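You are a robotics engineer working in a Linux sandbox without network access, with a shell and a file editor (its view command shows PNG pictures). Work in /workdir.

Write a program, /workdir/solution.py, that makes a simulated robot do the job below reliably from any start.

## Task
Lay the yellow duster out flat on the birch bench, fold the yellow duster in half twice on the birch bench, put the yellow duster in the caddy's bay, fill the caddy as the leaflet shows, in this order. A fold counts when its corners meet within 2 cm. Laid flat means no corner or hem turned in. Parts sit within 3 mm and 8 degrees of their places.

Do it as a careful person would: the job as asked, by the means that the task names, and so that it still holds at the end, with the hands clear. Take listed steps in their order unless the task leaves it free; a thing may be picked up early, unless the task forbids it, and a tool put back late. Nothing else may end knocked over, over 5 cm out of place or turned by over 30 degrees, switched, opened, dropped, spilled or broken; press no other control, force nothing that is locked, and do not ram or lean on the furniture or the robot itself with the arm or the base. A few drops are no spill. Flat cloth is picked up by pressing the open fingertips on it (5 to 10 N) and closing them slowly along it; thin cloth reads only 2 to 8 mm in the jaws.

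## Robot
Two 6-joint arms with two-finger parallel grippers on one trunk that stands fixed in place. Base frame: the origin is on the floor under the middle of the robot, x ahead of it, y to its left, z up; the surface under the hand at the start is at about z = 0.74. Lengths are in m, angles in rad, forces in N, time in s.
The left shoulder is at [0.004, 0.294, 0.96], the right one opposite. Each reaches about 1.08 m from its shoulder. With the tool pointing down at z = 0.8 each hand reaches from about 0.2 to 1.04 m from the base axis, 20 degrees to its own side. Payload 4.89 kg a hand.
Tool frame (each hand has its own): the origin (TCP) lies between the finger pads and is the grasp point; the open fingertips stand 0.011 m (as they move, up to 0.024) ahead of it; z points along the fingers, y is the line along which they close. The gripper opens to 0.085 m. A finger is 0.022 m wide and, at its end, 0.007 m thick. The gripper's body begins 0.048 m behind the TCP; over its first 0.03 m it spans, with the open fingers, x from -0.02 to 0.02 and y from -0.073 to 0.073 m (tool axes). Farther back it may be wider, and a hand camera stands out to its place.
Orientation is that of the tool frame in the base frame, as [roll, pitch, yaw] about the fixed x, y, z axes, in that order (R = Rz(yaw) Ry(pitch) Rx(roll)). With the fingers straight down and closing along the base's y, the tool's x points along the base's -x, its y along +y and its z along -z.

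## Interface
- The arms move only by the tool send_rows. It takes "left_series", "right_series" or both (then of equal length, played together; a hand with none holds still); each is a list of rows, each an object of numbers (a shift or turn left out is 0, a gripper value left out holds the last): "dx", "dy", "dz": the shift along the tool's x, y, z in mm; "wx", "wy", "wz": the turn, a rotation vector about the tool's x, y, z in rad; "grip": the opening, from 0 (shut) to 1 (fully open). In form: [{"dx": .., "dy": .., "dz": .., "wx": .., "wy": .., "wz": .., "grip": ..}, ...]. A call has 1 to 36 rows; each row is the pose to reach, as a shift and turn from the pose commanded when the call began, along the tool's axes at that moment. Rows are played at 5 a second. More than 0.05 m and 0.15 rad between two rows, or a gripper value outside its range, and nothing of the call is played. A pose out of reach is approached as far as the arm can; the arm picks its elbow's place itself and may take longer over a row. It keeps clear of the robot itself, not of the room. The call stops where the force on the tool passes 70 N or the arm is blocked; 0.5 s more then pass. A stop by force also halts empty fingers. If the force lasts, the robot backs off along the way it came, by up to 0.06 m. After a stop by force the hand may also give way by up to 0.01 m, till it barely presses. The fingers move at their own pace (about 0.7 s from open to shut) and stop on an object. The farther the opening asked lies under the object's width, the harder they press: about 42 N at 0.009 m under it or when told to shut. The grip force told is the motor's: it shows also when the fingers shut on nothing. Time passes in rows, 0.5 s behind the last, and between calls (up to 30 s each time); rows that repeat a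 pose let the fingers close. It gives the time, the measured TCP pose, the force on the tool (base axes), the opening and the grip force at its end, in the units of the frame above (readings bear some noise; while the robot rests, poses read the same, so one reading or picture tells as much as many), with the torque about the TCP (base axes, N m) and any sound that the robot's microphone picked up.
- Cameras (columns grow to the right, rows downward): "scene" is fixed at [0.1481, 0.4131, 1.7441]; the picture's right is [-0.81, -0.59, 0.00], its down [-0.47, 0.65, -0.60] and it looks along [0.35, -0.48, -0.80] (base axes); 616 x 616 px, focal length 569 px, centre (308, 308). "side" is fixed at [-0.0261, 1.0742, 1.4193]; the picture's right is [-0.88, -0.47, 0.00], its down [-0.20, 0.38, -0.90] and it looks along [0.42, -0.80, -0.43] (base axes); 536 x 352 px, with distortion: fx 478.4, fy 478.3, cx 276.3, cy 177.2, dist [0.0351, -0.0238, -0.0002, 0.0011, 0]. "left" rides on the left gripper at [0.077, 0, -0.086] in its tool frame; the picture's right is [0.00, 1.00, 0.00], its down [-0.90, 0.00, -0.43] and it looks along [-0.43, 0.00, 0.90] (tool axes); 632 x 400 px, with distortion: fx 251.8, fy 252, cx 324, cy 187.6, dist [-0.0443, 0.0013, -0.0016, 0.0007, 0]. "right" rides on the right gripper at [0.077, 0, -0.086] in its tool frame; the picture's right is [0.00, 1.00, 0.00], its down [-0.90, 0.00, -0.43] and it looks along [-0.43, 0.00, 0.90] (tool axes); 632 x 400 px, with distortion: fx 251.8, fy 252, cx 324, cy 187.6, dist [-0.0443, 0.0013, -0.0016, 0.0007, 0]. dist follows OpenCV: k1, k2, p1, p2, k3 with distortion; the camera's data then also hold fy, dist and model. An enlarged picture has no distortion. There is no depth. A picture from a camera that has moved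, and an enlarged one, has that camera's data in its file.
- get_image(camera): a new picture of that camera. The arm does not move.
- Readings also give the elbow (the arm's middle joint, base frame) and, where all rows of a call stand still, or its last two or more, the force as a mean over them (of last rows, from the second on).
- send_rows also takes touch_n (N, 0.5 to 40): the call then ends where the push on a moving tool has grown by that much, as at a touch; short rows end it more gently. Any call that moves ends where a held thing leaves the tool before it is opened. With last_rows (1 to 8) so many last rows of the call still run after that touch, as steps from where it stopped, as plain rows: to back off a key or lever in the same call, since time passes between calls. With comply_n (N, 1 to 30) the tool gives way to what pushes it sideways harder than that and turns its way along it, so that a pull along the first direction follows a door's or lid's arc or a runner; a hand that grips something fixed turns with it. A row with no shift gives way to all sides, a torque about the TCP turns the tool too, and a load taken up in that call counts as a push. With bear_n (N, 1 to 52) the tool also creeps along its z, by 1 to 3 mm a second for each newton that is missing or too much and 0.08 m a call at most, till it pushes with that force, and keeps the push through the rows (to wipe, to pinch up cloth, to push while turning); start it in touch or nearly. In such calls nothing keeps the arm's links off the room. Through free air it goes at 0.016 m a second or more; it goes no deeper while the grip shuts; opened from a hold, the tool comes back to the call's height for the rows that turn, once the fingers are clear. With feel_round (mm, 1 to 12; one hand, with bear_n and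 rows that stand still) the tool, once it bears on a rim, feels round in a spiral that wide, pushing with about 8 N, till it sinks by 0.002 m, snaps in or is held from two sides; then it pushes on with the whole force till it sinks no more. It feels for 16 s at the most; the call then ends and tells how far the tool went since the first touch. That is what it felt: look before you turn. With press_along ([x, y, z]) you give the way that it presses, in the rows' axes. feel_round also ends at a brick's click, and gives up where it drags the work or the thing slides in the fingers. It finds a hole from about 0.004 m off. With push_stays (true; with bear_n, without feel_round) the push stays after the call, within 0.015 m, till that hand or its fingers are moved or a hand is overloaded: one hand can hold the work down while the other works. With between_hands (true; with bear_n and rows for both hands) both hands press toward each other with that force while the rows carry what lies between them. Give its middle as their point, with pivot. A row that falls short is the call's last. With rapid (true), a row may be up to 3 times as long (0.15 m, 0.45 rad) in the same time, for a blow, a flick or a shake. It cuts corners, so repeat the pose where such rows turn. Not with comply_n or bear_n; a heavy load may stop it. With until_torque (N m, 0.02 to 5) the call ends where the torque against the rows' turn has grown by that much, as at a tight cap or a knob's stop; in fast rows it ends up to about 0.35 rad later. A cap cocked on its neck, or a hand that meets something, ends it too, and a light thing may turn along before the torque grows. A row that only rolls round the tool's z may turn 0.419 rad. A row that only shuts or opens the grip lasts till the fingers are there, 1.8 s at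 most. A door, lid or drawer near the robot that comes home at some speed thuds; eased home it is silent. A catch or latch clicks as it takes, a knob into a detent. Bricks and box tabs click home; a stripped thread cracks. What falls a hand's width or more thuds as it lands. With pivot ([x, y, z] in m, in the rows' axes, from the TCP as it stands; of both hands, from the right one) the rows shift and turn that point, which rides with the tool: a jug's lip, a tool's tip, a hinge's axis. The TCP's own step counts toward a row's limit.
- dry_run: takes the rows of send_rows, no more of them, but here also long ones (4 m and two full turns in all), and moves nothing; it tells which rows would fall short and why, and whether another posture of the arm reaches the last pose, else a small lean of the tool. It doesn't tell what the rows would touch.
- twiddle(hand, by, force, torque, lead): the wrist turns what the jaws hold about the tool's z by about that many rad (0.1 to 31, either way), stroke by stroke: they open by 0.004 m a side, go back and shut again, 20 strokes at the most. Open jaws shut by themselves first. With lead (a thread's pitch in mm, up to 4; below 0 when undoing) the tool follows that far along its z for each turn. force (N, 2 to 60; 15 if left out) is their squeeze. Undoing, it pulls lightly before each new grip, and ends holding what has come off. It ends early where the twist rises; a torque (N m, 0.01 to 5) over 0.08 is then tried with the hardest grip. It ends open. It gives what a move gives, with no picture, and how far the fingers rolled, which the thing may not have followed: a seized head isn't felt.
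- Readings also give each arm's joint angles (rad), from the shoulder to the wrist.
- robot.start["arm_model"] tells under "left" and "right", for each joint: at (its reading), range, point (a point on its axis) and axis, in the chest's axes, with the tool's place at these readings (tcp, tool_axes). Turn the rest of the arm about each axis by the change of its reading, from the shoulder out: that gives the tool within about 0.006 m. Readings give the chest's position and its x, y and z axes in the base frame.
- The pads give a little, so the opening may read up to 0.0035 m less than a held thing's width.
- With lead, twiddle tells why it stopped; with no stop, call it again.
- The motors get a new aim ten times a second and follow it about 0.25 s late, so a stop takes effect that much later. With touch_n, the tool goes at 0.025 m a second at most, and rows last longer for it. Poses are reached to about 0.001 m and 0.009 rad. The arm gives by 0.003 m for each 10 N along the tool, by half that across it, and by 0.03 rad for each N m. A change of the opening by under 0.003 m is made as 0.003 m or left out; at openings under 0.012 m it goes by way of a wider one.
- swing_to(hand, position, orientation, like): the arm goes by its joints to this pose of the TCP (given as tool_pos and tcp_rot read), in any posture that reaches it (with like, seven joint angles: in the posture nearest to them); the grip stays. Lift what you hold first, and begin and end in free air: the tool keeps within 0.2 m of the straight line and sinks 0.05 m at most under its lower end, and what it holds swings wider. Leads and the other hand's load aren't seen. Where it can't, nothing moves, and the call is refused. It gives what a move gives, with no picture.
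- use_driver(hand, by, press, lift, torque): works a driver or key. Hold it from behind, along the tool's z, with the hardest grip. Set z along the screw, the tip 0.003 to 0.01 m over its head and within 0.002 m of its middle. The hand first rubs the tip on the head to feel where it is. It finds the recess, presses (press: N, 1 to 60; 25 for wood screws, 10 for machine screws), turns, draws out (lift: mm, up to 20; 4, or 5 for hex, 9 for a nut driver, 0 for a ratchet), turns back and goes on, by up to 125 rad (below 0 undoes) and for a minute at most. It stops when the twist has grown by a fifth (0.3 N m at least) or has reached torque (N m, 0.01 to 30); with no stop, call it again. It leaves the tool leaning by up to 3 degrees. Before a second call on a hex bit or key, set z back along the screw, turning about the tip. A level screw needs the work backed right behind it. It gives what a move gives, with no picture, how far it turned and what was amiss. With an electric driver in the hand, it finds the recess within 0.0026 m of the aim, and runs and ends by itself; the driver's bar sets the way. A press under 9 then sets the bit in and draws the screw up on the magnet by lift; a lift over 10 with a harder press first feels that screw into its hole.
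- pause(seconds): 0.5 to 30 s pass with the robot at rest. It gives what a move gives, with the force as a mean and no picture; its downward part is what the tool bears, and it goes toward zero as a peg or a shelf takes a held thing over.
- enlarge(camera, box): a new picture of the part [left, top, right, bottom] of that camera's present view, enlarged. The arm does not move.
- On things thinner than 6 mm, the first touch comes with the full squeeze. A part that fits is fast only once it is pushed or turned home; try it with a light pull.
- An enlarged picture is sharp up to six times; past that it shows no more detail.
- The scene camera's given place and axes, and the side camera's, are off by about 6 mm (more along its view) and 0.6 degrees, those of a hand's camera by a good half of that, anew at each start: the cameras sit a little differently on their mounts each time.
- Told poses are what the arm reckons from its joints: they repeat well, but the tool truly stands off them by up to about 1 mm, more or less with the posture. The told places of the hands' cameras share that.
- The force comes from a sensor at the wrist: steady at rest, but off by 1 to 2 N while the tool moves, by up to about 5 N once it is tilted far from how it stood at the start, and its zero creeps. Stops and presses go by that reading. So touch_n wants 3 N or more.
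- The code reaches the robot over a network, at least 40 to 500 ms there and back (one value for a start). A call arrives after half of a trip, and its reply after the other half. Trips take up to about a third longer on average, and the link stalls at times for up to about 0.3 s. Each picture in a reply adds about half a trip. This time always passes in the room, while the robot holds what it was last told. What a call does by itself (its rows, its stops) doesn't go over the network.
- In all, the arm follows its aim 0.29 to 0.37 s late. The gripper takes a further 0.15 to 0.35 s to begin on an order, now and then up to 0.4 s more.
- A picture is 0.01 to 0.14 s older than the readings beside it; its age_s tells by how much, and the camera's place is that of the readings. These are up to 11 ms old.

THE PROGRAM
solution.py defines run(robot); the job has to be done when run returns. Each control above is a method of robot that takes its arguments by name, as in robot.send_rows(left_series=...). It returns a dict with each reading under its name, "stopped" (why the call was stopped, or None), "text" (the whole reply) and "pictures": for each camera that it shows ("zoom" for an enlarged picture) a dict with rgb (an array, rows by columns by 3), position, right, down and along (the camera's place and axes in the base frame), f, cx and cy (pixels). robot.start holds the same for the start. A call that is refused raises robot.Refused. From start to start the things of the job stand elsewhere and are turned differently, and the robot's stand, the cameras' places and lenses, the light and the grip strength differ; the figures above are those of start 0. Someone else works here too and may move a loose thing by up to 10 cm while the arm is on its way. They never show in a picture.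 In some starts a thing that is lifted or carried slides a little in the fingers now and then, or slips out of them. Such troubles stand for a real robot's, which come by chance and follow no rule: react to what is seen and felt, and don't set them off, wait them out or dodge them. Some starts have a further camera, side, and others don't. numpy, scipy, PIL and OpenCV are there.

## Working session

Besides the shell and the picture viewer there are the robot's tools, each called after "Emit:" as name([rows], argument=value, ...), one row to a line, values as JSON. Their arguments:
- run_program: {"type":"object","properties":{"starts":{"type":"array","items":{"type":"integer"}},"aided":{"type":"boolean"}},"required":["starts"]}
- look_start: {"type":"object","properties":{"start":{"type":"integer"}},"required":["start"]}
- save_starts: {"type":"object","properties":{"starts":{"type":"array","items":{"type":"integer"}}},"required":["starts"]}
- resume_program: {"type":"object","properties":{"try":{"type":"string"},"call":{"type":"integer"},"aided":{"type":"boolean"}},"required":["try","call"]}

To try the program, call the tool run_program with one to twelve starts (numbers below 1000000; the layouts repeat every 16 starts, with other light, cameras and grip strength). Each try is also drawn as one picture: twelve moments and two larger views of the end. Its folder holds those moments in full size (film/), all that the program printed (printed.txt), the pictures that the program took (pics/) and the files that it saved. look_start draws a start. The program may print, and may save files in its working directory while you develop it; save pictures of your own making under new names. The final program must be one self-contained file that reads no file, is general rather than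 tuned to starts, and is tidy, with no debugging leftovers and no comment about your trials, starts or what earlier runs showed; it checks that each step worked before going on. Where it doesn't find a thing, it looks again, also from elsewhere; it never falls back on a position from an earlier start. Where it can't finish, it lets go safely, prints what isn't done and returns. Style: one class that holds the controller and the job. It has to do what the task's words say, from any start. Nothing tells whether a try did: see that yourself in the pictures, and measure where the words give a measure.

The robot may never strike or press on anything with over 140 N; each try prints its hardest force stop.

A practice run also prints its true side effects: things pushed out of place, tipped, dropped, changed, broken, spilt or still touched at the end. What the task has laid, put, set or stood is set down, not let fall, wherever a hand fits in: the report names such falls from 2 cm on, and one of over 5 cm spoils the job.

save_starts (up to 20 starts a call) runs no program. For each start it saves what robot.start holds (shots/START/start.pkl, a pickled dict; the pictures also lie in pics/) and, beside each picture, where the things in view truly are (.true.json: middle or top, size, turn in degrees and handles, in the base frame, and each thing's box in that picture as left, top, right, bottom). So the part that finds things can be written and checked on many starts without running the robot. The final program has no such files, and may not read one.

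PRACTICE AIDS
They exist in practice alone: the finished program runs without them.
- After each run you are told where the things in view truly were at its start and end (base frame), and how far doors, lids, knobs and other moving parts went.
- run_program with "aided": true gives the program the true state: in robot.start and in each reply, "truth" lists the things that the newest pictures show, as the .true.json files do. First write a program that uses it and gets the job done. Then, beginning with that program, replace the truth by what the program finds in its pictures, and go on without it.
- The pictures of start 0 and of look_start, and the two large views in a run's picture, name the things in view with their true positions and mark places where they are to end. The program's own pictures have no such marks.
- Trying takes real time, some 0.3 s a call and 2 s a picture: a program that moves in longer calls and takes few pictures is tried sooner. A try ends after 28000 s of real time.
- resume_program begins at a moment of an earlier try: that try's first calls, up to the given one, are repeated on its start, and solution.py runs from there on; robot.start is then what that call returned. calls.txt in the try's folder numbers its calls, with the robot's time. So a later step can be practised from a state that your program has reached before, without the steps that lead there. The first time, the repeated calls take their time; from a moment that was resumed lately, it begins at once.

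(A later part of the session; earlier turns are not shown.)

View /workdir/v/a.png

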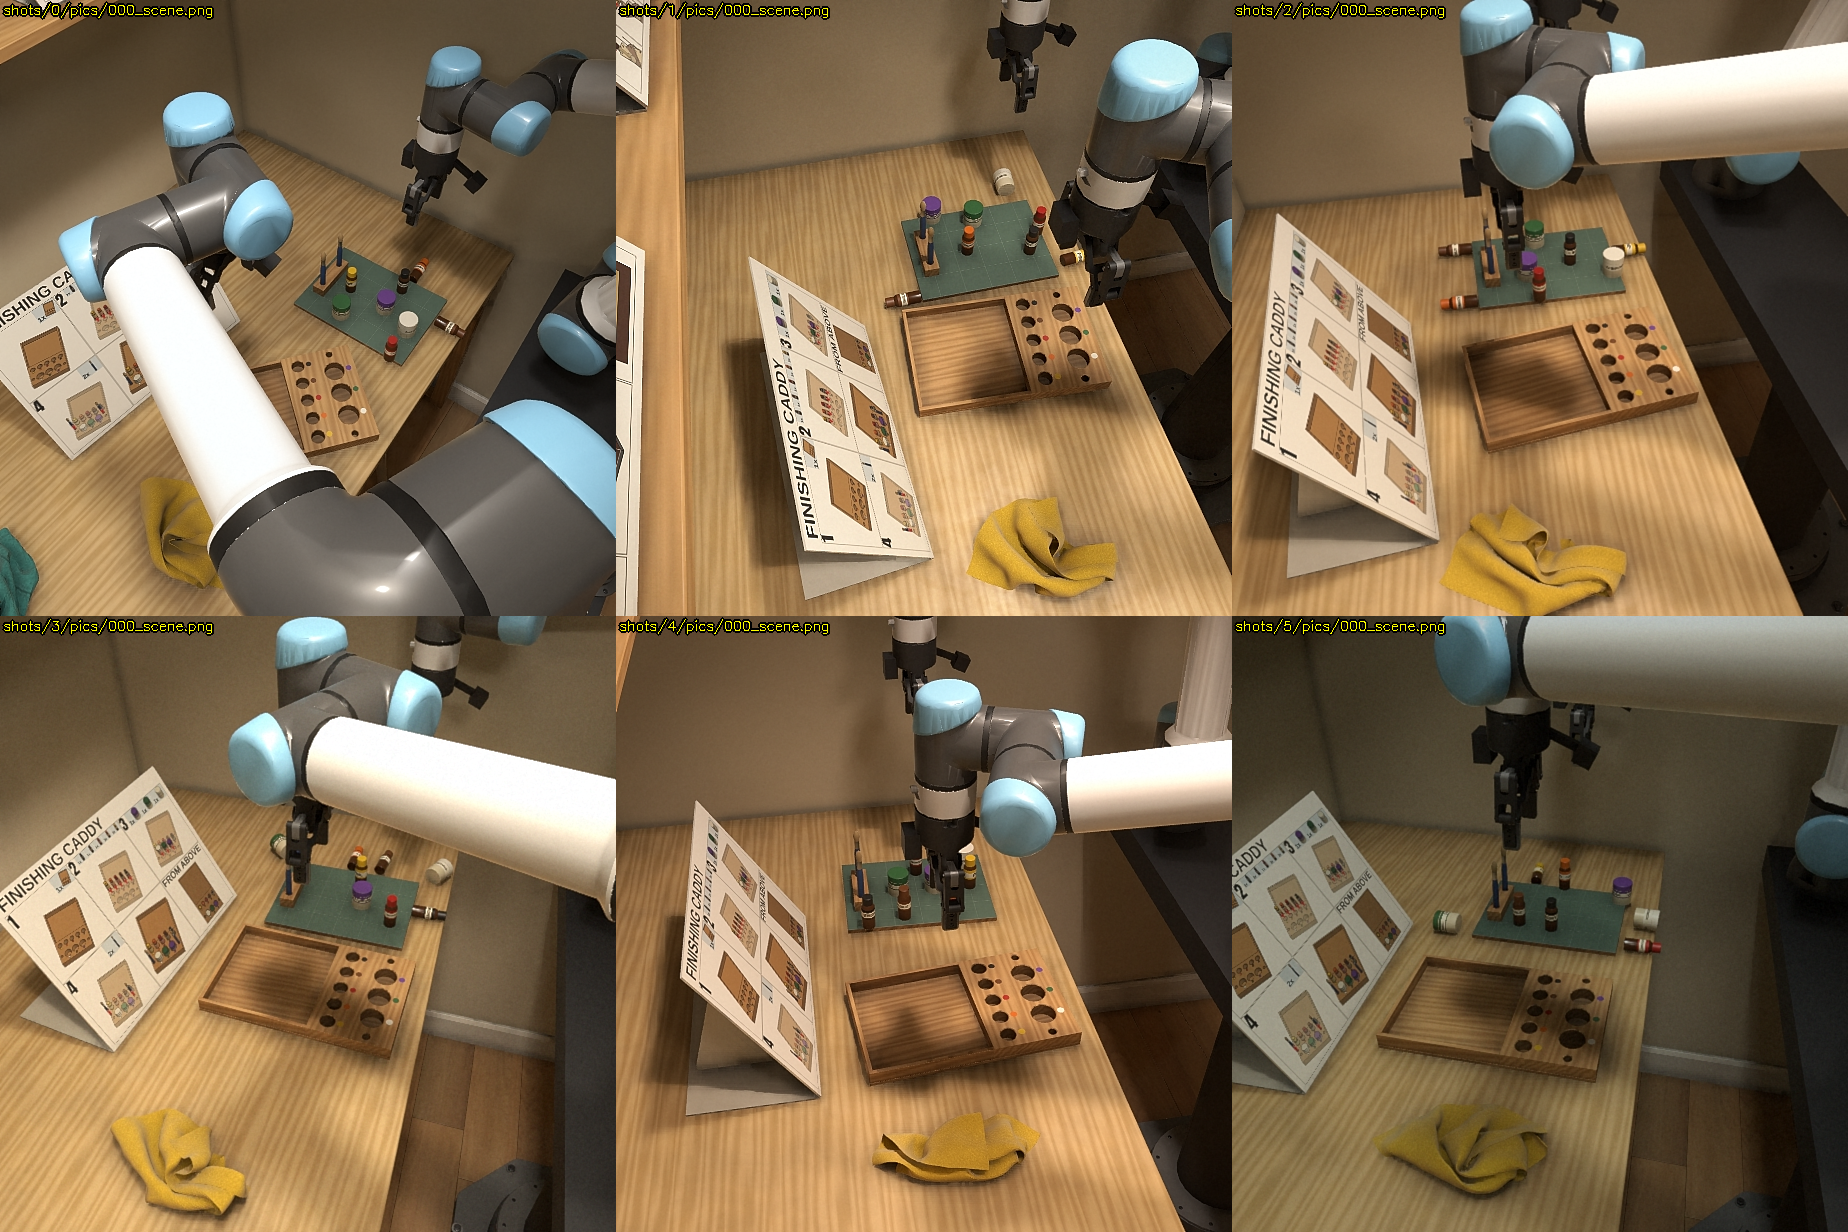

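View /workdir/v/b.png

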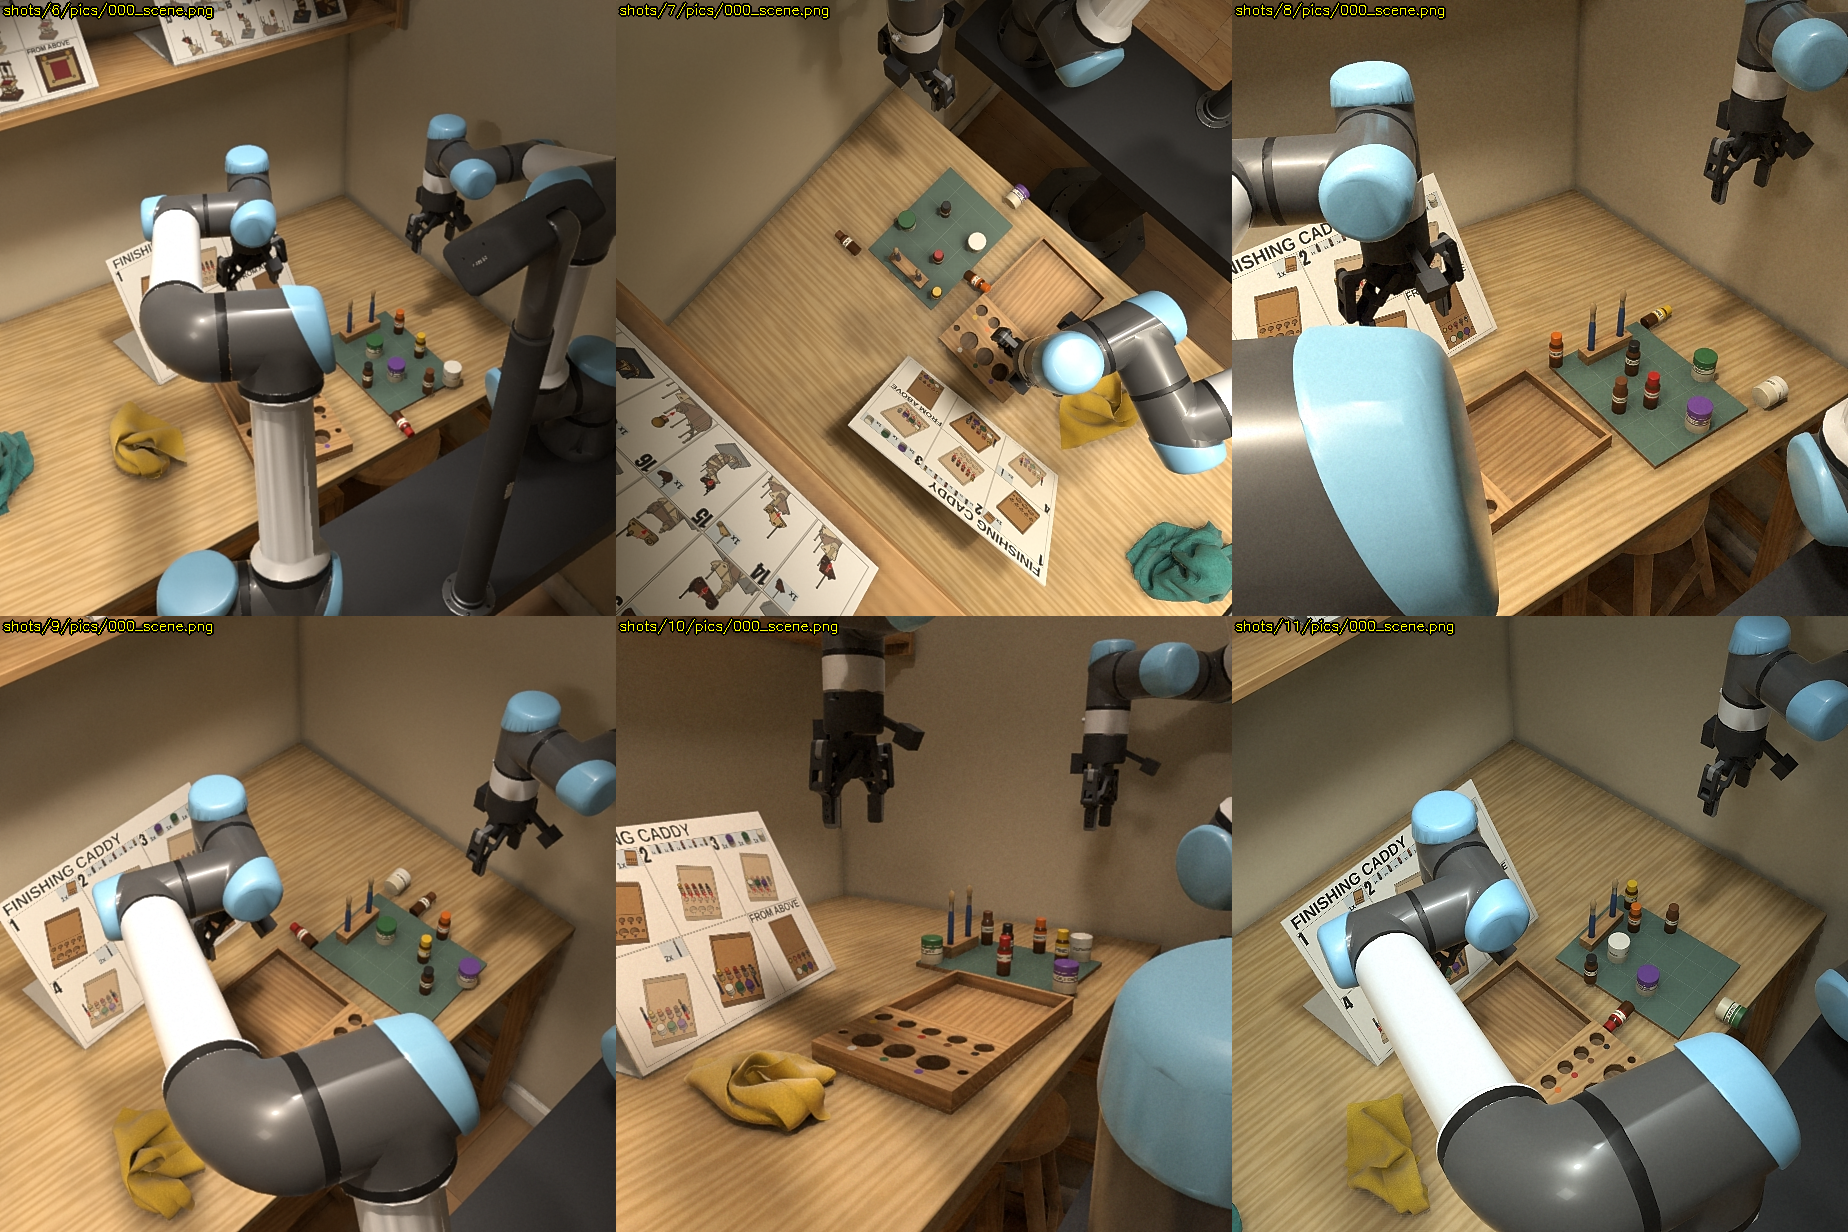

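View /workdir/v/c.png

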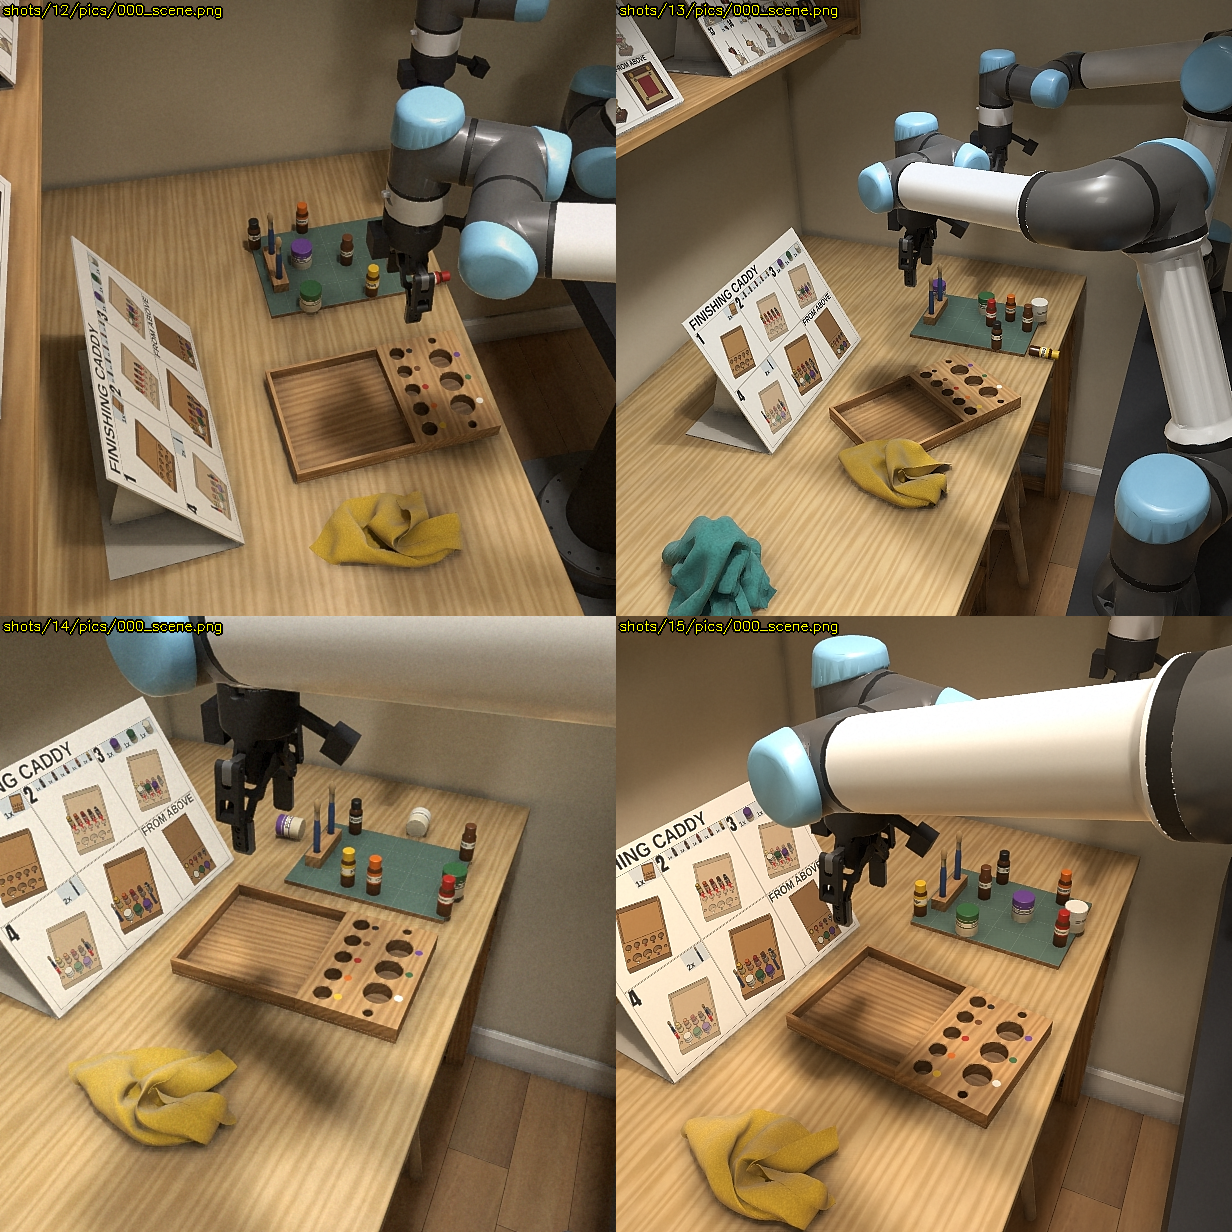

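```bash
cd /workdir; cat > tab.py <<'E'
import json,glob,pickle,sys
for s in map(int,sys.argv[1:]):
    T={}
    for f in glob.glob(f'shots/{s}/pics/*.true.json'):
        for t in json.load(open(f))['things']:
            T[(t['name'],tuple(t.get('centre',t.get('top'))))]=t
    st=pickle.load(open(f'shots/{s}/start.pkl','rb'))
    print('==',s,'L',st['left_tool_pos'],st['left_tcp_rot'],'R',st['right_tool_pos'],st['right_tcp_rot'],'chest',st['chest position'],st['chest axes'][0], 'scene',st['pictures']['scene']['position'],st['pictures']['scene']['f'], 'handf',st['pictures']['left']['f'],st['pictures']['left']['rgb'].shape)
    for (n,c),t in sorted(T.items()):
        if 'duster' in n: print('  ',n,c,t['lies_open'])
        elif 'bottle' in n or 'jar' in n or 'brush' in n: print('  ',n.split()[0],c,('LY %d %d'%(t['yaw'],t['tilt'])) if t['tilt'] else '',end=';')
        else: print('  ',n,c,t['size'],t['yaw'],end=';')
    print()
E
python3 tab.py 0 1 2 3 4 5 6 7 8 9 10 11 12 13 14 15
```

```text
== 0 L [0.5584, 0.0498, 1.0828] [-3.142, 0.0, -3.14] R [0.4334, -0.355, 0.9888] [-3.142, 0.0, 3.141] chest [-0.0002, 0.0, 0.9601] [1.0, 0.0004, 0.0] scene [0.1481 0.4131 1.7441] 569.3 handf 251.8 (400, 632, 3)
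   birch bench (0.685, 0.07, 0.74) [1.31, 0.81] 90.0;   caddy leaflet (0.799, 0.128, 0.873) [0.42, 0.193, 0.265] -97.0;   caddy's bay (0.522, 0.105, 0.747) [0.186, 0.182] -40.0;   cherry (0.432, -0.406, 0.752) LY 2 90;   clear (0.374, -0.246, 0.772) ;   dark (0.51, -0.205, 0.772) ;   ebony (0.435, -0.335, 0.783) ;   finishing caddy (0.479, 0.053, 0.754) [0.2, 0.33, 0.029] -40.0;   gilt (0.44, -0.27, 0.772) ;   mahogany (0.37, -0.171, 0.783) ;   pine (0.529, -0.273, 0.783) ;   stain board (0.475, -0.27, 0.756) [0.2, 0.27, 0.032] -90.0;   stubby (0.58, -0.302, 0.81) ;   stubby (0.58, -0.238, 0.81) ;   walnut (0.302, -0.306, 0.752) LY -90 90;   yellow duster (0.462, 0.335, 0.758) 0.29

== 1 L [0.558, 0.0495, 1.0873] [3.142, 0.0, -3.141] R [0.4838, -0.4289, 0.9848] [3.14, 0.0, 3.142] chest [-0.0001, 0.0, 0.9601] [1.0, 0.0004, 0.0] scene [0.8611 0.4601 1.7143] 619.7 handf 251.8 (400, 632, 3)
   birch bench (0.785, 0.07, 0.74) [1.31, 0.81] 90.0;   caddy leaflet (0.906, 0.075, 0.873) [0.42, 0.193, 0.265] -86.0;   caddy's bay (0.663, -0.039, 0.747) [0.186, 0.182] -93.0;   cherry (0.599, -0.264, 0.783) ;   clear (0.476, -0.42, 0.759) LY -3 89;   dark (0.569, -0.336, 0.772) ;   ebony (0.479, -0.238, 0.783) ;   finishing caddy (0.596, -0.035, 0.754) [0.2, 0.33, 0.029] -93.0;   gilt (0.648, -0.364, 0.772) ;   mahogany (0.449, -0.282, 0.783) ;   pine (0.392, -0.202, 0.752) LY -85 90;   stain board (0.575, -0.27, 0.756) [0.2, 0.27, 0.032] -90.0;   stubby (0.68, -0.302, 0.81) ;   stubby (0.68, -0.238, 0.81) ;   walnut (0.746, -0.178, 0.752) LY -89 90;   yellow duster (0.619, 0.317, 0.757) 0.28

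== 2 L [0.5601, -0.0054, 1.0146] [-3.141, 0.0, 3.141] R [0.4339, -0.3548, 1.0814] [-3.141, 0.001, 3.142] chest [0.0001, -0.0001, 0.96] [1.0, 0.0, 0.0] scene [0.6129 0.6872 1.5366] 641.8 handf 251.8 (400, 632, 3)
   birch bench (0.685, 0.07, 0.74) [1.31, 0.81] 90.0;   caddy leaflet (0.812, 0.061, 0.873) [0.42, 0.193, 0.265] -85.0;   caddy's bay (0.538, 0.026, 0.747) [0.186, 0.182] -83.0;   cherry (0.645, -0.187, 0.752) LY 89 90;   clear (0.353, -0.224, 0.772) ;   dark (0.485, -0.339, 0.772) ;   ebony (0.427, -0.267, 0.783) ;   finishing caddy (0.471, 0.018, 0.754) [0.2, 0.33, 0.029] -83.0;   gilt (0.513, -0.24, 0.772) ;   mahogany (0.5, -0.176, 0.783) ;   pine (0.307, -0.283, 0.752) LY 90 90;   stain board (0.475, -0.27, 0.756) [0.2, 0.27, 0.032] -90.0;   stubby (0.58, -0.302, 0.81) ;   stubby (0.58, -0.238, 0.81) ;   walnut (0.643, -0.344, 0.752) LY 88 90;   yellow duster (0.564, 0.318, 0.753) 0.28

== 3 L [0.5604, 0.01, 1.0657] [-3.142, -0.002, -3.141] R [0.4696, -0.4053, 1.0344] [-3.142, 0.002, 3.14] chest [0.0001, -0.0001, 0.96] [1.0, 0.0004, 0.0] scene [0.3647 0.6759 1.5856] 644.9 handf 251.8 (400, 632, 3)
   birch bench (0.785, 0.07, 0.74) [1.31, 0.81] 90.0;   caddy leaflet (0.911, -0.036, 0.873) [0.42, 0.193, 0.265] -97.0;   caddy's bay (0.643, -0.033, 0.747) [0.186, 0.182] -92.0;   cherry (0.585, -0.413, 0.752) LY 0 90;   clear (0.406, -0.405, 0.759) LY -25 89;   dark (0.748, -0.401, 0.759) LY -132 89;   ebony (0.407, -0.277, 0.752) LY -90 90;   finishing caddy (0.576, -0.031, 0.754) [0.2, 0.33, 0.029] -92.0;   gilt (0.54, -0.27, 0.772) ;   mahogany (0.475, -0.228, 0.783) ;   pine (0.556, -0.332, 0.783) ;   stain board (0.575, -0.27, 0.756) [0.2, 0.27, 0.032] -90.0;   stubby (0.68, -0.302, 0.81) ;   stubby (0.68, -0.238, 0.81) ;   walnut (0.524, -0.416, 0.752) LY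 -7 90;   yellow duster (0.637, 0.338, 0.758) 0.25

== 4 L [0.62, 0.0635, 1.0201] [3.141, 0.001, 3.142] R [0.5761, -0.4472, 1.0352] [-3.142, 0.002, -3.14] chest [-0.0, 0.0001, 0.9599] [1.0, 0.0, 0.0] scene [0.7956 0.9376 1.721 ] 846.2 handf 251.8 (400, 632, 3)
   birch bench (0.785, 0.02, 0.74) [1.31, 0.81] 90.0;   caddy leaflet (0.907, -0.069, 0.873) [0.42, 0.193, 0.265] -90.0;   caddy's bay (0.65, 0.024, 0.747) [0.186, 0.182] -85.0;   cherry (0.541, -0.235, 0.783) ;   clear (0.496, -0.377, 0.772) ;   dark (0.632, -0.316, 0.772) ;   ebony (0.698, -0.226, 0.783) ;   finishing caddy (0.583, 0.018, 0.754) [0.2, 0.33, 0.029] -85.0;   gilt (0.563, -0.314, 0.772) ;   mahogany (0.59, -0.37, 0.783) ;   pine (0.497, -0.311, 0.783) ;   stain board (0.598, -0.315, 0.756) [0.2, 0.27, 0.032] -92.0;   stubby (0.702, -0.351, 0.81) ;   stubby (0.704, -0.287, 0.81) ;   walnut (0.632, -0.24, 0.783) ;   yellow duster (0.628, 0.272, 0.755) 0.23

== 5 L [0.5603, 0.0173, 1.079] [3.141, 0.0, 3.142] R [0.5542, -0.4305, 1.0188] [3.141, 0.0, 3.142] chest [0.0001, 0.0, 0.9601] [1.0, 0.0, 0.0] scene [0.3784 0.7204 1.4384] 624.8 handf 251.8 (400, 632, 3)
   birch bench (0.785, 0.07, 0.74) [1.31, 0.81] 90.0;   caddy leaflet (0.924, 0.025, 0.873) [0.42, 0.193, 0.265] -89.0;   caddy's bay (0.665, 0.027, 0.747) [0.186, 0.182] -90.0;   cherry (0.571, -0.368, 0.783) ;   clear (0.394, -0.275, 0.759) LY -89 89;   dark (0.762, -0.187, 0.759) LY 88 89;   ebony (0.568, -0.218, 0.783) ;   finishing caddy (0.598, 0.027, 0.754) [0.2, 0.33, 0.029] -90.0;   gilt (0.45, -0.343, 0.772) ;   mahogany (0.395, -0.197, 0.752) LY -89 90;   pine (0.637, -0.41, 0.752) LY 6 90;   stain board (0.575, -0.27, 0.756) [0.2, 0.27, 0.032] -90.0;   stubby (0.68, -0.302, 0.81) ;   stubby (0.68, -0.238, 0.81) ;   walnut (0.631, -0.223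, 0.783) ;   yellow duster (0.561, 0.275, 0.756) 0.29

== 6 L [0.5602, 0.0225, 1.0417] [3.141, 0.0, -3.14] R [0.5285, -0.4191, 0.986] [3.14, -0.002, -3.14] chest [-0.0002, 0.0001, 0.9601] [1.0, 0.0004, 0.0] scene [-0.5622  0.6573  2.1093] 846.2 handf 251.8 (400, 632, 3)
   birch bench (0.685, 0.07, 0.74) [1.31, 0.81] 90.0;   caddy leaflet (0.816, 0.001, 0.873) [0.42, 0.193, 0.265] -82.0;   caddy's bay (0.553, 0.011, 0.747) [0.186, 0.182] -99.0;   cherry (0.532, -0.347, 0.783) ;   clear (0.343, -0.344, 0.772) ;   dark (0.506, -0.255, 0.772) ;   ebony (0.435, -0.182, 0.783) ;   finishing caddy (0.487, 0.022, 0.754) [0.2, 0.33, 0.029] -99.0;   gilt (0.42, -0.249, 0.772) ;   mahogany (0.301, -0.175, 0.752) LY -97 90;   pine (0.443, -0.336, 0.783) ;   stain board (0.475, -0.27, 0.756) [0.2, 0.27, 0.032] -90.0;   stubby (0.58, -0.302, 0.81) ;   stubby (0.58, -0.238, 0.81) ;   walnut (0.347, -0.28, 0.783) ;   yellow duster (0.546, 0.308, 0.755) 0.31

== 7 L [0.6464, 0.0202, 0.9893] [3.141, 0.0, 3.142] R [0.4284, -0.4279, 1.0642] [3.141, 0.0, 3.142] chest [-0.0003, -0.0, 0.9599] [1.0, 0.0004, 0.0] scene [ 0.7623 -0.111   1.8837] 503.3 handf 251.8 (400, 632, 3)
   birch bench (0.735, 0.07, 0.74) [1.31, 0.81] 90.0;   caddy leaflet (0.861, 0.074, 0.873) [0.42, 0.193, 0.265] -86.0;   caddy's bay (0.479, -0.004, 0.747) [0.186, 0.182] 86.0;   cherry (0.554, -0.137, 0.765) LY -174 63;   clear (0.492, -0.196, 0.772) ;   dark (0.559, -0.344, 0.772) ;   ebony (0.483, -0.297, 0.783) ;   finishing caddy (0.546, -0.008, 0.754) [0.2, 0.33, 0.029] 86.0;   gilt (0.347, -0.201, 0.759) LY 86 89;   mahogany (0.574, -0.237, 0.783) ;   pine (0.636, -0.186, 0.783) ;   stain board (0.531, -0.267, 0.756) [0.2, 0.27, 0.032] -92.0;   stubby (0.635, -0.302, 0.81) ;   stubby (0.637, -0.238, 0.81) ;   walnut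 (0.682, -0.415, 0.752) LY -1 90;   yellow duster (0.557, 0.267, 0.754) 0.32

== 8 L [0.5598, 0.0087, 1.0457] [3.142, 0.0, -3.14] R [0.5435, -0.5418, 1.0565] [3.142, 0.002, 3.142] chest [0.0, 0.0, 0.9601] [1.0, 0.0004, 0.0] scene [-0.0611  0.2446  1.5779] 706.1 handf 251.8 (400, 632, 3)
   birch bench (0.735, -0.03, 0.74) [1.31, 0.81] 90.0;   caddy leaflet (0.857, -0.029, 0.873) [0.42, 0.193, 0.265] -81.0;   caddy's bay (0.549, -0.137, 0.747) [0.186, 0.182] -173.0;   cherry (0.652, -0.28, 0.783) ;   clear (0.391, -0.518, 0.759) LY 180 89;   dark (0.488, -0.465, 0.772) ;   ebony (0.562, -0.372, 0.783) ;   finishing caddy (0.541, -0.07, 0.754) [0.2, 0.33, 0.029] -173.0;   gilt (0.413, -0.377, 0.772) ;   mahogany (0.487, -0.347, 0.783) ;   pine (0.647, -0.507, 0.752) LY 5 90;   stain board (0.525, -0.37, 0.756) [0.2, 0.27, 0.032] -90.0;   stubby (0.63, -0.402, 0.81) ;   stubby (0.63, -0.338, 0.81) ;   walnut (0.508, -0.299, 0.783) ;   yellow duster (0.491, 0.196, 0.756) 0.27

== 9 L [0.6448, 0.049, 1.0011] [3.141, 0.0, 3.142] R [0.4703, -0.3754, 1.0181] [-3.141, 0.0, -3.141] chest [-0.0001, 0.0, 0.96] [1.0, 0.0004, 0.0] scene [1.3000e-03 4.9050e-01 1.9579e+00] 800.7 handf 251.8 (400, 632, 3)
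   birch bench (0.785, 0.07, 0.74) [1.31, 0.81] 90.0;   caddy leaflet (0.912, 0.08, 0.873) [0.42, 0.193, 0.265] -85.0;   caddy's bay (0.628, -0.016, 0.747) [0.186, 0.182] -87.0;   cherry (0.538, -0.368, 0.783) ;   clear (0.692, -0.404, 0.759) LY 7 89;   dark (0.611, -0.284, 0.772) ;   ebony (0.474, -0.246, 0.783) ;   finishing caddy (0.561, -0.019, 0.754) [0.2, 0.33, 0.029] -87.0;   gilt (0.438, -0.321, 0.772) ;   mahogany (0.724, -0.171, 0.752) LY -93 90;   pine (0.525, -0.297, 0.783) ;   stain board (0.562, -0.272, 0.756) [0.2, 0.27, 0.032] -86.0;   stubby (0.664, -0.232, 0.81) ;   stubby (0.669, -0.295, 0.81) ;   walnut (0.619, -0.404, 0.752) LY 4 90;   yellow duster (0.53, 0.322, 0.755) 0.27

== 10 L [0.5602, 0.0086, 1.0251] [3.142, 0.0, 3.141] R [0.3803, -0.4709, 0.9919] [3.142, 0.0, -3.141] chest [-0.0002, -0.0, 0.9601] [1.0, 0.0004, 0.0] scene [0.0557 0.6757 1.1069] 632.1 handf 251.8 (400, 632, 3)
   birch bench (0.685, 0.02, 0.74) [1.31, 0.81] 90.0;   caddy leaflet (0.786, 0.079, 0.873) [0.42, 0.193, 0.265] -83.0;   caddy's bay (0.417, -0.087, 0.747) [0.186, 0.182] 176.0;   cherry (0.453, -0.412, 0.783) ;   clear (0.376, -0.414, 0.772) ;   dark (0.593, -0.254, 0.772) ;   ebony (0.488, -0.342, 0.783) ;   finishing caddy (0.421, -0.02, 0.754) [0.2, 0.33, 0.029] 176.0;   gilt (0.348, -0.249, 0.772) ;   mahogany (0.458, -0.261, 0.783) ;   pine (0.391, -0.357, 0.783) ;   stain board (0.477, -0.331, 0.756) [0.2, 0.27, 0.032] -93.0;   stubby (0.58, -0.368, 0.81) ;   stubby (0.583, -0.304, 0.81) ;   walnut (0.558, -0.407, 0.783) ;   yellow duster (0.517, 0.228, 0.756) 0.29

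== 11 L [0.5534, 0.0877, 1.0205] [-3.14, 0.002, 3.142] R [0.4461, -0.404, 1.0684] [-3.14, 0.003, -3.14] chest [0.0002, 0.0001, 0.9602] [1.0, 0.0004, 0.0] scene [-1.0000e-04  5.3880e-01  1.9639e+00] 834.6 handf 251.8 (400, 632, 3)
   birch bench (0.685, 0.07, 0.74) [1.31, 0.81] 90.0;   caddy leaflet (0.777, -0.006, 0.873) [0.42, 0.193, 0.265] -88.0;   caddy's bay (0.551, -0.001, 0.747) [0.186, 0.182] -94.0;   cherry (0.529, -0.309, 0.783) ;   clear (0.513, -0.24, 0.772) ;   dark (0.286, -0.264, 0.759) LY -88 90;   ebony (0.517, -0.165, 0.783) ;   finishing caddy (0.484, 0.004, 0.754) [0.2, 0.33, 0.029] -94.0;   gilt (0.43, -0.215, 0.772) ;   mahogany (0.429, -0.133, 0.752) LY -179 90;   pine (0.568, -0.349, 0.783) ;   stain board (0.464, -0.266, 0.756) [0.2, 0.27, 0.032] -89.0;   stubby (0.569, -0.231, 0.81) ;   stubby (0.57, -0.295, 0.81) ;   walnut (0.476, -0.352, 0.783) ;   yellow duster (0.528, 0.302, 0.753) 0.25

== 12 L [0.5603, 0.0236, 1.047] [-3.141, 0.0, 3.141] R [0.4034, -0.3902, 0.995] [3.142, 0.002, -3.14] chest [0.0, 0.0001, 0.9598] [1.0, 0.0004, 0.0] scene [0.8407 0.74   1.8793] 846.2 handf 251.8 (400, 632, 3)
   birch bench (0.785, 0.02, 0.74) [1.31, 0.81] 90.0;   caddy leaflet (0.928, -0.005, 0.873) [0.42, 0.193, 0.265] -85.0;   caddy's bay (0.632, 0.006, 0.747) [0.186, 0.182] -86.0;   cherry (0.611, -0.417, 0.783) ;   clear (0.457, -0.322, 0.772) ;   dark (0.633, -0.228, 0.772) ;   ebony (0.707, -0.391, 0.783) ;   finishing caddy (0.565, 0.001, 0.754) [0.2, 0.33, 0.029] -86.0;   gilt (0.629, -0.332, 0.772) ;   mahogany (0.404, -0.246, 0.752) LY -87 90;   pine (0.52, -0.235, 0.783) ;   stain board (0.576, -0.322, 0.756) [0.2, 0.27, 0.032] -87.0;   stubby (0.679, -0.285, 0.81) ;   stubby (0.682, -0.349, 0.81) ;   walnut (0.547, -0.318, 0.783) ;   yellow duster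 (0.584, 0.229, 0.755) 0.27

== 13 L [0.5602, -0.0199, 1.0352] [3.142, 0.0, 3.142] R [0.5268, -0.4325, 1.0475] [-3.141, 0.0, 3.142] chest [0.0001, -0.0001, 0.96] [1.0, 0.0004, 0.0] scene [0.0714 1.3091 1.7907] 846.2 handf 251.8 (400, 632, 3)
   birch bench (0.735, 0.02, 0.74) [1.31, 0.81] 90.0;   caddy leaflet (0.858, 0.037, 0.873) [0.42, 0.193, 0.265] -91.0;   caddy's bay (0.571, 0.089, 0.747) [0.186, 0.182] -35.0;   cherry (0.456, -0.35, 0.783) ;   clear (0.394, -0.378, 0.772) ;   dark (0.52, -0.369, 0.772) ;   ebony (0.456, -0.227, 0.783) ;   finishing caddy (0.532, 0.035, 0.754) [0.2, 0.33, 0.029] -35.0;   gilt (0.649, -0.392, 0.772) ;   mahogany (0.493, -0.315, 0.783) ;   pine (0.349, -0.236, 0.752) LY -91 90;   stain board (0.525, -0.32, 0.756) [0.2, 0.27, 0.032] -90.0;   stubby (0.63, -0.352, 0.81) ;   stubby (0.63, -0.288, 0.81) ;   walnut (0.408, -0.319, 0.783) ;   yellow duster (0.498, 0.248, 0.759) 0.31

== 14 L [0.5921, 0.0635, 1.0459] [3.142, 0.0, -3.14] R [0.5889, -0.4763, 1.0873] [-3.141, 0.002, 3.141] chest [-0.0001, -0.0001, 0.9602] [1.0, 0.0004, 0.0] scene [0.3029 0.6079 1.4152] 680.3 handf 251.8 (400, 632, 3)
   birch bench (0.785, 0.02, 0.74) [1.31, 0.81] 90.0;   caddy leaflet (0.93, -0.043, 0.873) [0.42, 0.193, 0.265] -95.0;   caddy's bay (0.667, -0.062, 0.747) [0.186, 0.182] -90.0;   cherry (0.563, -0.245, 0.783) ;   clear (0.554, -0.467, 0.759) LY -180 89;   dark (0.447, -0.296, 0.772) ;   ebony (0.653, -0.403, 0.783) ;   finishing caddy (0.6, -0.062, 0.754) [0.2, 0.33, 0.029] -90.0;   gilt (0.762, -0.36, 0.759) LY 141 89;   mahogany (0.445, -0.238, 0.783) ;   pine (0.609, -0.249, 0.783) ;   stain board (0.575, -0.32, 0.756) [0.2, 0.27, 0.032] -90.0;   stubby (0.68, -0.352, 0.81) ;   stubby (0.68, -0.288, 0.81) ;   walnut (0.449, -0.4, 0.783) ;   yellow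 duster (0.65, 0.231, 0.756) 0.29

== 15 L [0.5927, 0.1032, 0.9947] [-3.142, 0.0, 3.141] R [0.3939, -0.399, 1.0586] [3.141, 0.0, -3.142] chest [0.0, -0.0002, 0.96] [1.0, 0.0004, 0.0] scene [0.2391 0.7361 1.4879] 706.3 handf 251.8 (400, 632, 3)
   birch bench (0.735, 0.07, 0.74) [1.31, 0.81] 90.0;   caddy leaflet (0.857, 0.058, 0.873) [0.42, 0.193, 0.265] -98.0;   caddy's bay (0.602, 0.043, 0.747) [0.186, 0.182] -99.0;   cherry (0.427, -0.345, 0.783) ;   clear (0.39, -0.279, 0.772) ;   dark (0.555, -0.193, 0.772) ;   ebony (0.549, -0.364, 0.783) ;   finishing caddy (0.536, 0.053, 0.754) [0.2, 0.33, 0.029] -99.0;   gilt (0.481, -0.27, 0.772) ;   mahogany (0.4, -0.224, 0.783) ;   pine (0.648, -0.205, 0.783) ;   stain board (0.516, -0.272, 0.756) [0.2, 0.27, 0.032] -93.0;   stubby (0.619, -0.309, 0.81) ;   stubby (0.622, -0.245, 0.81) ;   walnut (0.562, -0.301, 0.783) ;   yellow duster (0.599, 0.35, 0.756) 0.29
```

Emit:
look_start(start=4)

```text
time_s: 0.0
left_tool_pos: [0.62, 0.0635, 1.0201]
left_tcp_rot: [3.141, 0.001, 3.142]
left_contact_force: [0.0, 0.0, 0.0]
left_wrist_torque: [0.0, 0.0, 0.0]
left_grip_width: 0.0851
left_gripper_force: 0.1
left_joint angles: [0.363, 0.407, 0.0, 1.393, 1.799, 1.571, 0.363]
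left_elbow: [0.2139, 0.354, 1.3501]
right_tool_pos: [0.5761, -0.4472, 1.0352]
right_tcp_rot: [-3.142, 0.002, -3.14]
right_contact_force: [0.0, 0.0, 0.0]
right_wrist_torque: [0.0, 0.0, 0.0]
right_grip_width: 0.0851
right_gripper_force: 0.0
right_joint angles: [-0.316, 0.052, 0.0, 1.798, 1.85, 1.571, -0.316]
right_elbow: [0.0831, -0.4199, 1.3839]
chest position: [-0.0, 0.0001, 0.9599]
chest axes: [[1.0, 0.0, 0.0], [0.0, 1.0, 0.0], [0.0, 0.0, 1.0]]
pictures: runs/002_start4/pics/000_scene.png, runs/002_start4/pics/000_right.png, runs/002_start4/pics/000_left.png, runs/002_start4/pics/000_side.png
```

```bash
cd /workdir; cat > solution.py <<'E'
import numpy as np
def run(robot):
    print([m for m in dir(robot) if not m.startswith('_')])
    r=robot.enlarge(camera='scene',box=[0,150,240,440])
    print(r['text'])
    r=robot.enlarge(camera='scene',box=[120,330,400,520])
    r=robot.enlarge(camera='scene',box=[220,180,440,340])
    print({k:v for k,v in r['pictures']['zoom'].items() if k!='rgb'}, r['pictures']['zoom']['rgb'].shape)
    r=robot.get_image(camera='left')
    print(r['text'])
    r=robot.send_rows(left_series=[{'dz':-10},{'dz':-20}])
    print(r['text'],r['pictures'].keys())
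    r=robot.enlarge(camera='left',box=[0,0,632,400])
    print({k:v for k,v in r['pictures']['zoom'].items() if k!='rgb'}, r['pictures']['zoom']['rgb'].shape)
    r=robot.dry_run(left_series=[{'dz':-10},{'dz':-900}])
    print(r)
    r=robot.pause(seconds=0.5)
    print(r)
E
```

```text
(no output)
```

Emit:
run_program(starts=[3], aided=true)

```text
start 3: the program ran to its end; ended at 4 s after 8 calls; force stops 0; side effects: none; picture: runs/003_start3/film.png
truly, at the start (base frame, m): yellow duster middle [0.637, 0.338, 0.758], its own corners [[0.622, 0.298, 0.741], [0.554, 0.331, 0.741], [0.678, 0.313, 0.776], [0.766, 0.309, 0.741]], 25% lying open; birch bench top [0.785, 0.07, 0.74], turned 90.0 degrees; caddy's bay top [0.643, -0.033, 0.747], turned -92.0 degrees; finishing caddy middle [0.576, -0.031, 0.754], turned -92.0 degrees; pine stain bottle middle [0.556, -0.332, 0.783], turned -113.0 degrees; cherry stain bottle middle [0.585, -0.413, 0.752], turned 0.0 degrees; mahogany stain bottle middle [0.475, -0.228, 0.783], turned 139.0 degrees; walnut stain bottle middle [0.524, -0.416, 0.752], turned -7.0 degrees; ebony stain bottle middle [0.407, -0.277, 0.752], turned -90.0 degrees; clear wax jar middle [0.406, -0.405, 0.759], turned -25.0 degrees; dark wax jar middle [0.748, -0.401, 0.759], turned -132.0 degrees; gilt cream jar middle [0.54, -0.27, 0.772], turned -90.0 degrees; stubby wax brush middle [0.68, -0.238, 0.81], turned -90.0 degrees; stubby wax brush middle [0.68, -0.302, 0.81], turned -90.0 degrees; stain board middle [0.575, -0.27, 0.756], turned -90.0 degrees; caddy leaflet middle [0.911, -0.036, 0.873], turned -97.0 degrees
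truly, at the end (base frame, m): yellow duster middle [0.637, 0.338, 0.758], its own corners [[0.622, 0.298, 0.741], [0.554, 0.331, 0.741], [0.678, 0.313, 0.776], [0.766, 0.309, 0.741]], 25% lying open; birch bench top [0.785, 0.07, 0.74], turned 90.0 degrees; caddy's bay top [0.643, -0.033, 0.747], turned -92.0 degrees; finishing caddy middle [0.576, -0.031, 0.754], turned -92.0 degrees; pine stain bottle middle [0.556, -0.332, 0.783], turned -113.0 degrees; cherry stain bottle middle [0.585, -0.413, 0.752], turned 0.0 degrees; mahogany stain bottle middle [0.475, -0.228, 0.783], turned 139.0 degrees; walnut stain bottle middle [0.524, -0.416, 0.752], turned -7.0 degrees; ebony stain bottle middle [0.407, -0.277, 0.752], turned -90.0 degrees; clear wax jar middle [0.406, -0.405, 0.759], turned -25.0 degrees; dark wax jar middle [0.748, -0.401, 0.759], turned -132.0 degrees; gilt cream jar middle [0.54, -0.27, 0.772], turned -90.0 degrees; stubby wax brush middle [0.68, -0.238, 0.81], turned -90.0 degrees; stubby wax brush middle [0.68, -0.302, 0.81], turned -90.0 degrees; stain board middle [0.575, -0.27, 0.756], turned -90.0 degrees; caddy leaflet middle [0.911, -0.036, 0.873], turned -97.0 degrees
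: [[1.0, 0.0, 0.0], [0.0, 1.0, 0.0], [0.0, 0.0, 1.0]], 'truth': [{'name': 'yellow duster', 'centre': [0.637, 0.338, 0.758], 'corners': [[0.554, 0.331, 0.741], [0.703, 0.256, 0.753], [0.77, 0.314, 0.752], [0.574, 0.385, 0.766]], 'top_z': 0.792, 'own_corners': [[0.622, 0.298, 0.741], [0.554, 0.331, 0.741], [0.678, 0.313, 0.776], [0.766, 0.309, 0.741]], 'lies_open': 0.25}, {'name': 'birch bench', 'top': [0.785, 0.07, 0.74], 'size': [1.31, 0.81], 'yaw': 90.0}, {'name': "caddy's bay", 'top': [0.643, -0.033, 0.747], 'size': [0.186, 0.182], 'yaw': -92.0}, {'name': 'finishing caddy', 'centre': [0.576, -0.031, 0.754], 'size': [0.2, 0.33, 0.029], 'yaw': -92.0, 'tilt': 0, 'foot_top_z': [0.74, 0.769]}, {'name': 'pine stain bottle', 'centre': [0.556, -0.332, 0.783], 'size': [0.024, 0.024, 0.066], 'yaw': -113.0, 'tilt': 0, 'foot_top_z': [0.75, 0.816]}, {'name': 'cherry stain bottle', 'centre': [0.585, -0.413, 0.752], 'size': [0.024, 0.024, 0.066], 'yaw': 0.0, 'tilt': 90, 'foot_top_z': [0.738, 0.766]}, {'name': 'mahogany stain bottle', 'centre': [0.475, -0.228, 0.783], 'size': [0.024, 0.024, 0.066], 'yaw': 139.0, 'tilt': 0, 'foot_top_z': [0.75, 0.816]}, {'name': 'walnut stain bottle', 'centre': [0.524, -0.416, 0.752], 'size': [0.024, 0.024, 0.066], 'yaw': -7.0, 'tilt': 90, 'foot_top_z': [0.735, 0.768]}, {'name': 'ebony stain bottle', 'centre': [0.407, -0.277, 0.752], 'size': [0.024, 0.024, 0.066], 'yaw': -90.0, 'tilt': 90, 'foot_top_z': [0.735, 0.768]}, {'name': 'clear wax jar', 'centre': [0.406, -0.405, 0.759], 'size': [0.039, 0.039, 0.045], 'yaw': -25.0, 'tilt': 89, 'foot_top_z': [0.736, 0.783]}, {'name': 'dark wax jar', 'centre': [0.748, -0.401, 0.759], 'size': [0.039, 0.039, 0.045], 'yaw': -132.0, 'tilt': 89, 'foot_top_z': [0.732, 0.786]}, {'name': 'gilt cream jar', 'centre': [0.54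, -0.27, 0.772], 'size': [0.039, 0.039, 0.045], 'yaw': -90.0, 'tilt': 0, 'foot_top_z': [0.75, 0.795]}, {'name': 'stubby wax brush', 'centre': [0.68, -0.238, 0.81], 'size': [0.012, 0.012, 0.121], 'yaw': -90.0, 'tilt': 0, 'foot_top_z': [0.75, 0.871]}, {'name': 'stubby wax brush', 'centre': [0.68, -0.302, 0.81], 'size': [0.012, 0.012, 0.121], 'yaw': -90.0, 'tilt': 0, 'foot_top_z': [0.75, 0.871]}, {'name': 'stain board', 'centre': [0.575, -0.27, 0.756], 'size': [0.2, 0.27, 0.032], 'yaw': -90.0, 'tilt': 0, 'foot_top_z': [0.74, 0.772]}, {'name': 'caddy leaflet', 'centre': [0.911, -0.036, 0.873], 'size': [0.42, 0.193, 0.265], 'yaw': -97.0, 'tilt': 0, 'foot_top_z': [0.74, 1.005]}], 'pictures': {}}
```

```bash
cd /workdir; ls -R runs/003_start3; cat runs/003_start3/calls.txt; cut -c1-700 runs/003_start3/printed.txt
```

```text
runs/003_start3:
calls.txt
film
film.png
pics
printed.txt
solution.py

runs/003_start3/film:
00_0s.png
01_0s.png
02_0s.png
03_0s.png
04_0s.png
05_0s.png
06_4s.png
07_4s.png
08_4s.png
09_4s.png
10_4s.png
11_4s.png

runs/003_start3/pics:
000_left.json
000_left.png
000_right.json
000_right.png
000_scene.json
000_scene.png
000_side.json
000_side.png
001_zoom.json
001_zoom.png
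002_zoom.json
002_zoom.png
003_zoom.json
003_zoom.png
004_left.json
004_left.png
006_zoom.json
006_zoom.png
1 0.1 s enlarge
2 0.3 s enlarge
3 0.6 s enlarge
4 0.8 s get_image
5 2.0 s send_rows
6 2.2 s enlarge
7 2.4 s dry_run
8 3.5 s pause
['Refused', 'start']
2.12 times; it has an f, cx and cy of its own
{'position': array([0.3647, 0.6759, 1.5856]), 'right': array([-0.9592, -0.2826,  0.    ]), 'down': array([-0.1936,  0.6572, -0.7284]), 'along': array([ 0.2059, -0.6988, -0.6851]), 'f': 1805.8, 'cx': 246.4, 'cy': 442.4, 'age_s': 0.023} (616, 616, 3)
taken
time_s: 2.0
left_tool_pos: [0.5601, 0.0102, 1.0862]
left_tcp_rot: [-3.142, 0.0, -3.141]
left_contact_force: [-0.2, 0.2, -0.5]
left_wrist_torque: [-0.04, -0.02, -0.01]
left_grip_width: 0.0851
left_gripper_force: 0.0
left_joint angles: [0.478, 0.34, 0.0, 1.312, 1.653, 1.571, 0.478]
left_elbow: [0.183, 0.3489, 1.3609]
right_tool_pos: [0.4694, -0.4056, 1.0344]
right_tcp_rot: [-3.142, 0.002, 3.14]
right_contact_force: [0.2, 0.1, 0.0]
right_wrist_torque: [-0.01, 0.02, -0.01]
right_grip_width: 0.0851
right_gripper_force: 0.1
right_joint angles: [-0.298, -0.22, 0.0, 2.044, 1.827, 1.571, -0.297]
right_elbow: [-0.0272, -0.3858, 1.3749]
left joints allow a turn about the tool's z of: [3.491, -2.443]
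chest position: [0.0001, -0.0001, 0.96]
chest axes: [[1.0, 0.0, 0.0], [0.0, 1.0, 0.0], [0.0, 0.0, 1.0]] dict_keys([])
{'position': array([0.4828, 0.0096, 1.1716]), 'right': array([-2.2e-03,  1.0e+00,  8.0e-04]), 'down': array([0.9028, 0.0016, 0.43  ]), 'along': array([ 0.43  ,  0.0017, -0.9028]), 'f': 218.4, 'cx': 327.3, 'cy': 182.2, 'age_s': 0.039} (396, 632, 3)
{'stopped': None, 'text': 'left hand would fall short: row 2 (row 2: joint 3 at its end (1 is at the shoulder); short by 0.648 m and 0.0 rad; no clear posture reaches the last pose from here)', 'left hand would fall short': 'row 2 (row 2: joint 3 at its end (1 is at the shoulder); short by 0.648 m and 0.0 rad; no clear posture reaches the last pose from here)', 'truth': [{'name': 'yellow duster', 'centre': [0.637, 0.338, 0.758], 'corners': [[0.554, 0.331, 0.741], [0.703, 0.256, 0.753], [0.77, 0.314, 0.752], [0.574, 0.385, 0.766]], 'top_z': 0.792, 'own_corners': [[0.622, 0.298, 0.741], [0.554, 0.331, 0.741], [0.678, 0.313, 0.776], [0.766, 0.309, 0.741]], 'lies_open': 0.25}, {'name': 'birch be
{'stopped': None, 'text': 'time_s: 3.5\nleft_tool_pos: [0.5602, 0.0102, 1.0855]\nleft_tcp_rot: [-3.142, -0.002, -3.141]\nleft_contact_force: [-0.3, 0.1, -0.5]\nleft_mean force: [-0.42, 0.06, -0.53]\nleft_wrist_torque: [-0.02, -0.03, -0.01]\nleft_grip_width: 0.0851\nleft_gripper_force: 0.1\nleft_joint angles: [0.478, 0.342, 0.0, 1.312, 1.653, 1.571, 0.478]\nleft_elbow: [0.1829, 0.3481, 1.3601]\nright_tool_pos: [0.4694, -0.4055, 1.0344]\nright_tcp_rot: [-3.142, 0.002, 3.14]\nright_contact_force: [0.1, 0.1, -0.1]\nright_mean force: [0.04, 0.21, 0.01]\nright_wrist_torque: [-0.02, 0.02, 0.0]\nright_grip_width: 0.0851\nright_gripper_force: 0.0\nright_joint angles: [-0.298, -0.22, 0.0, 2.044, 1.827
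```

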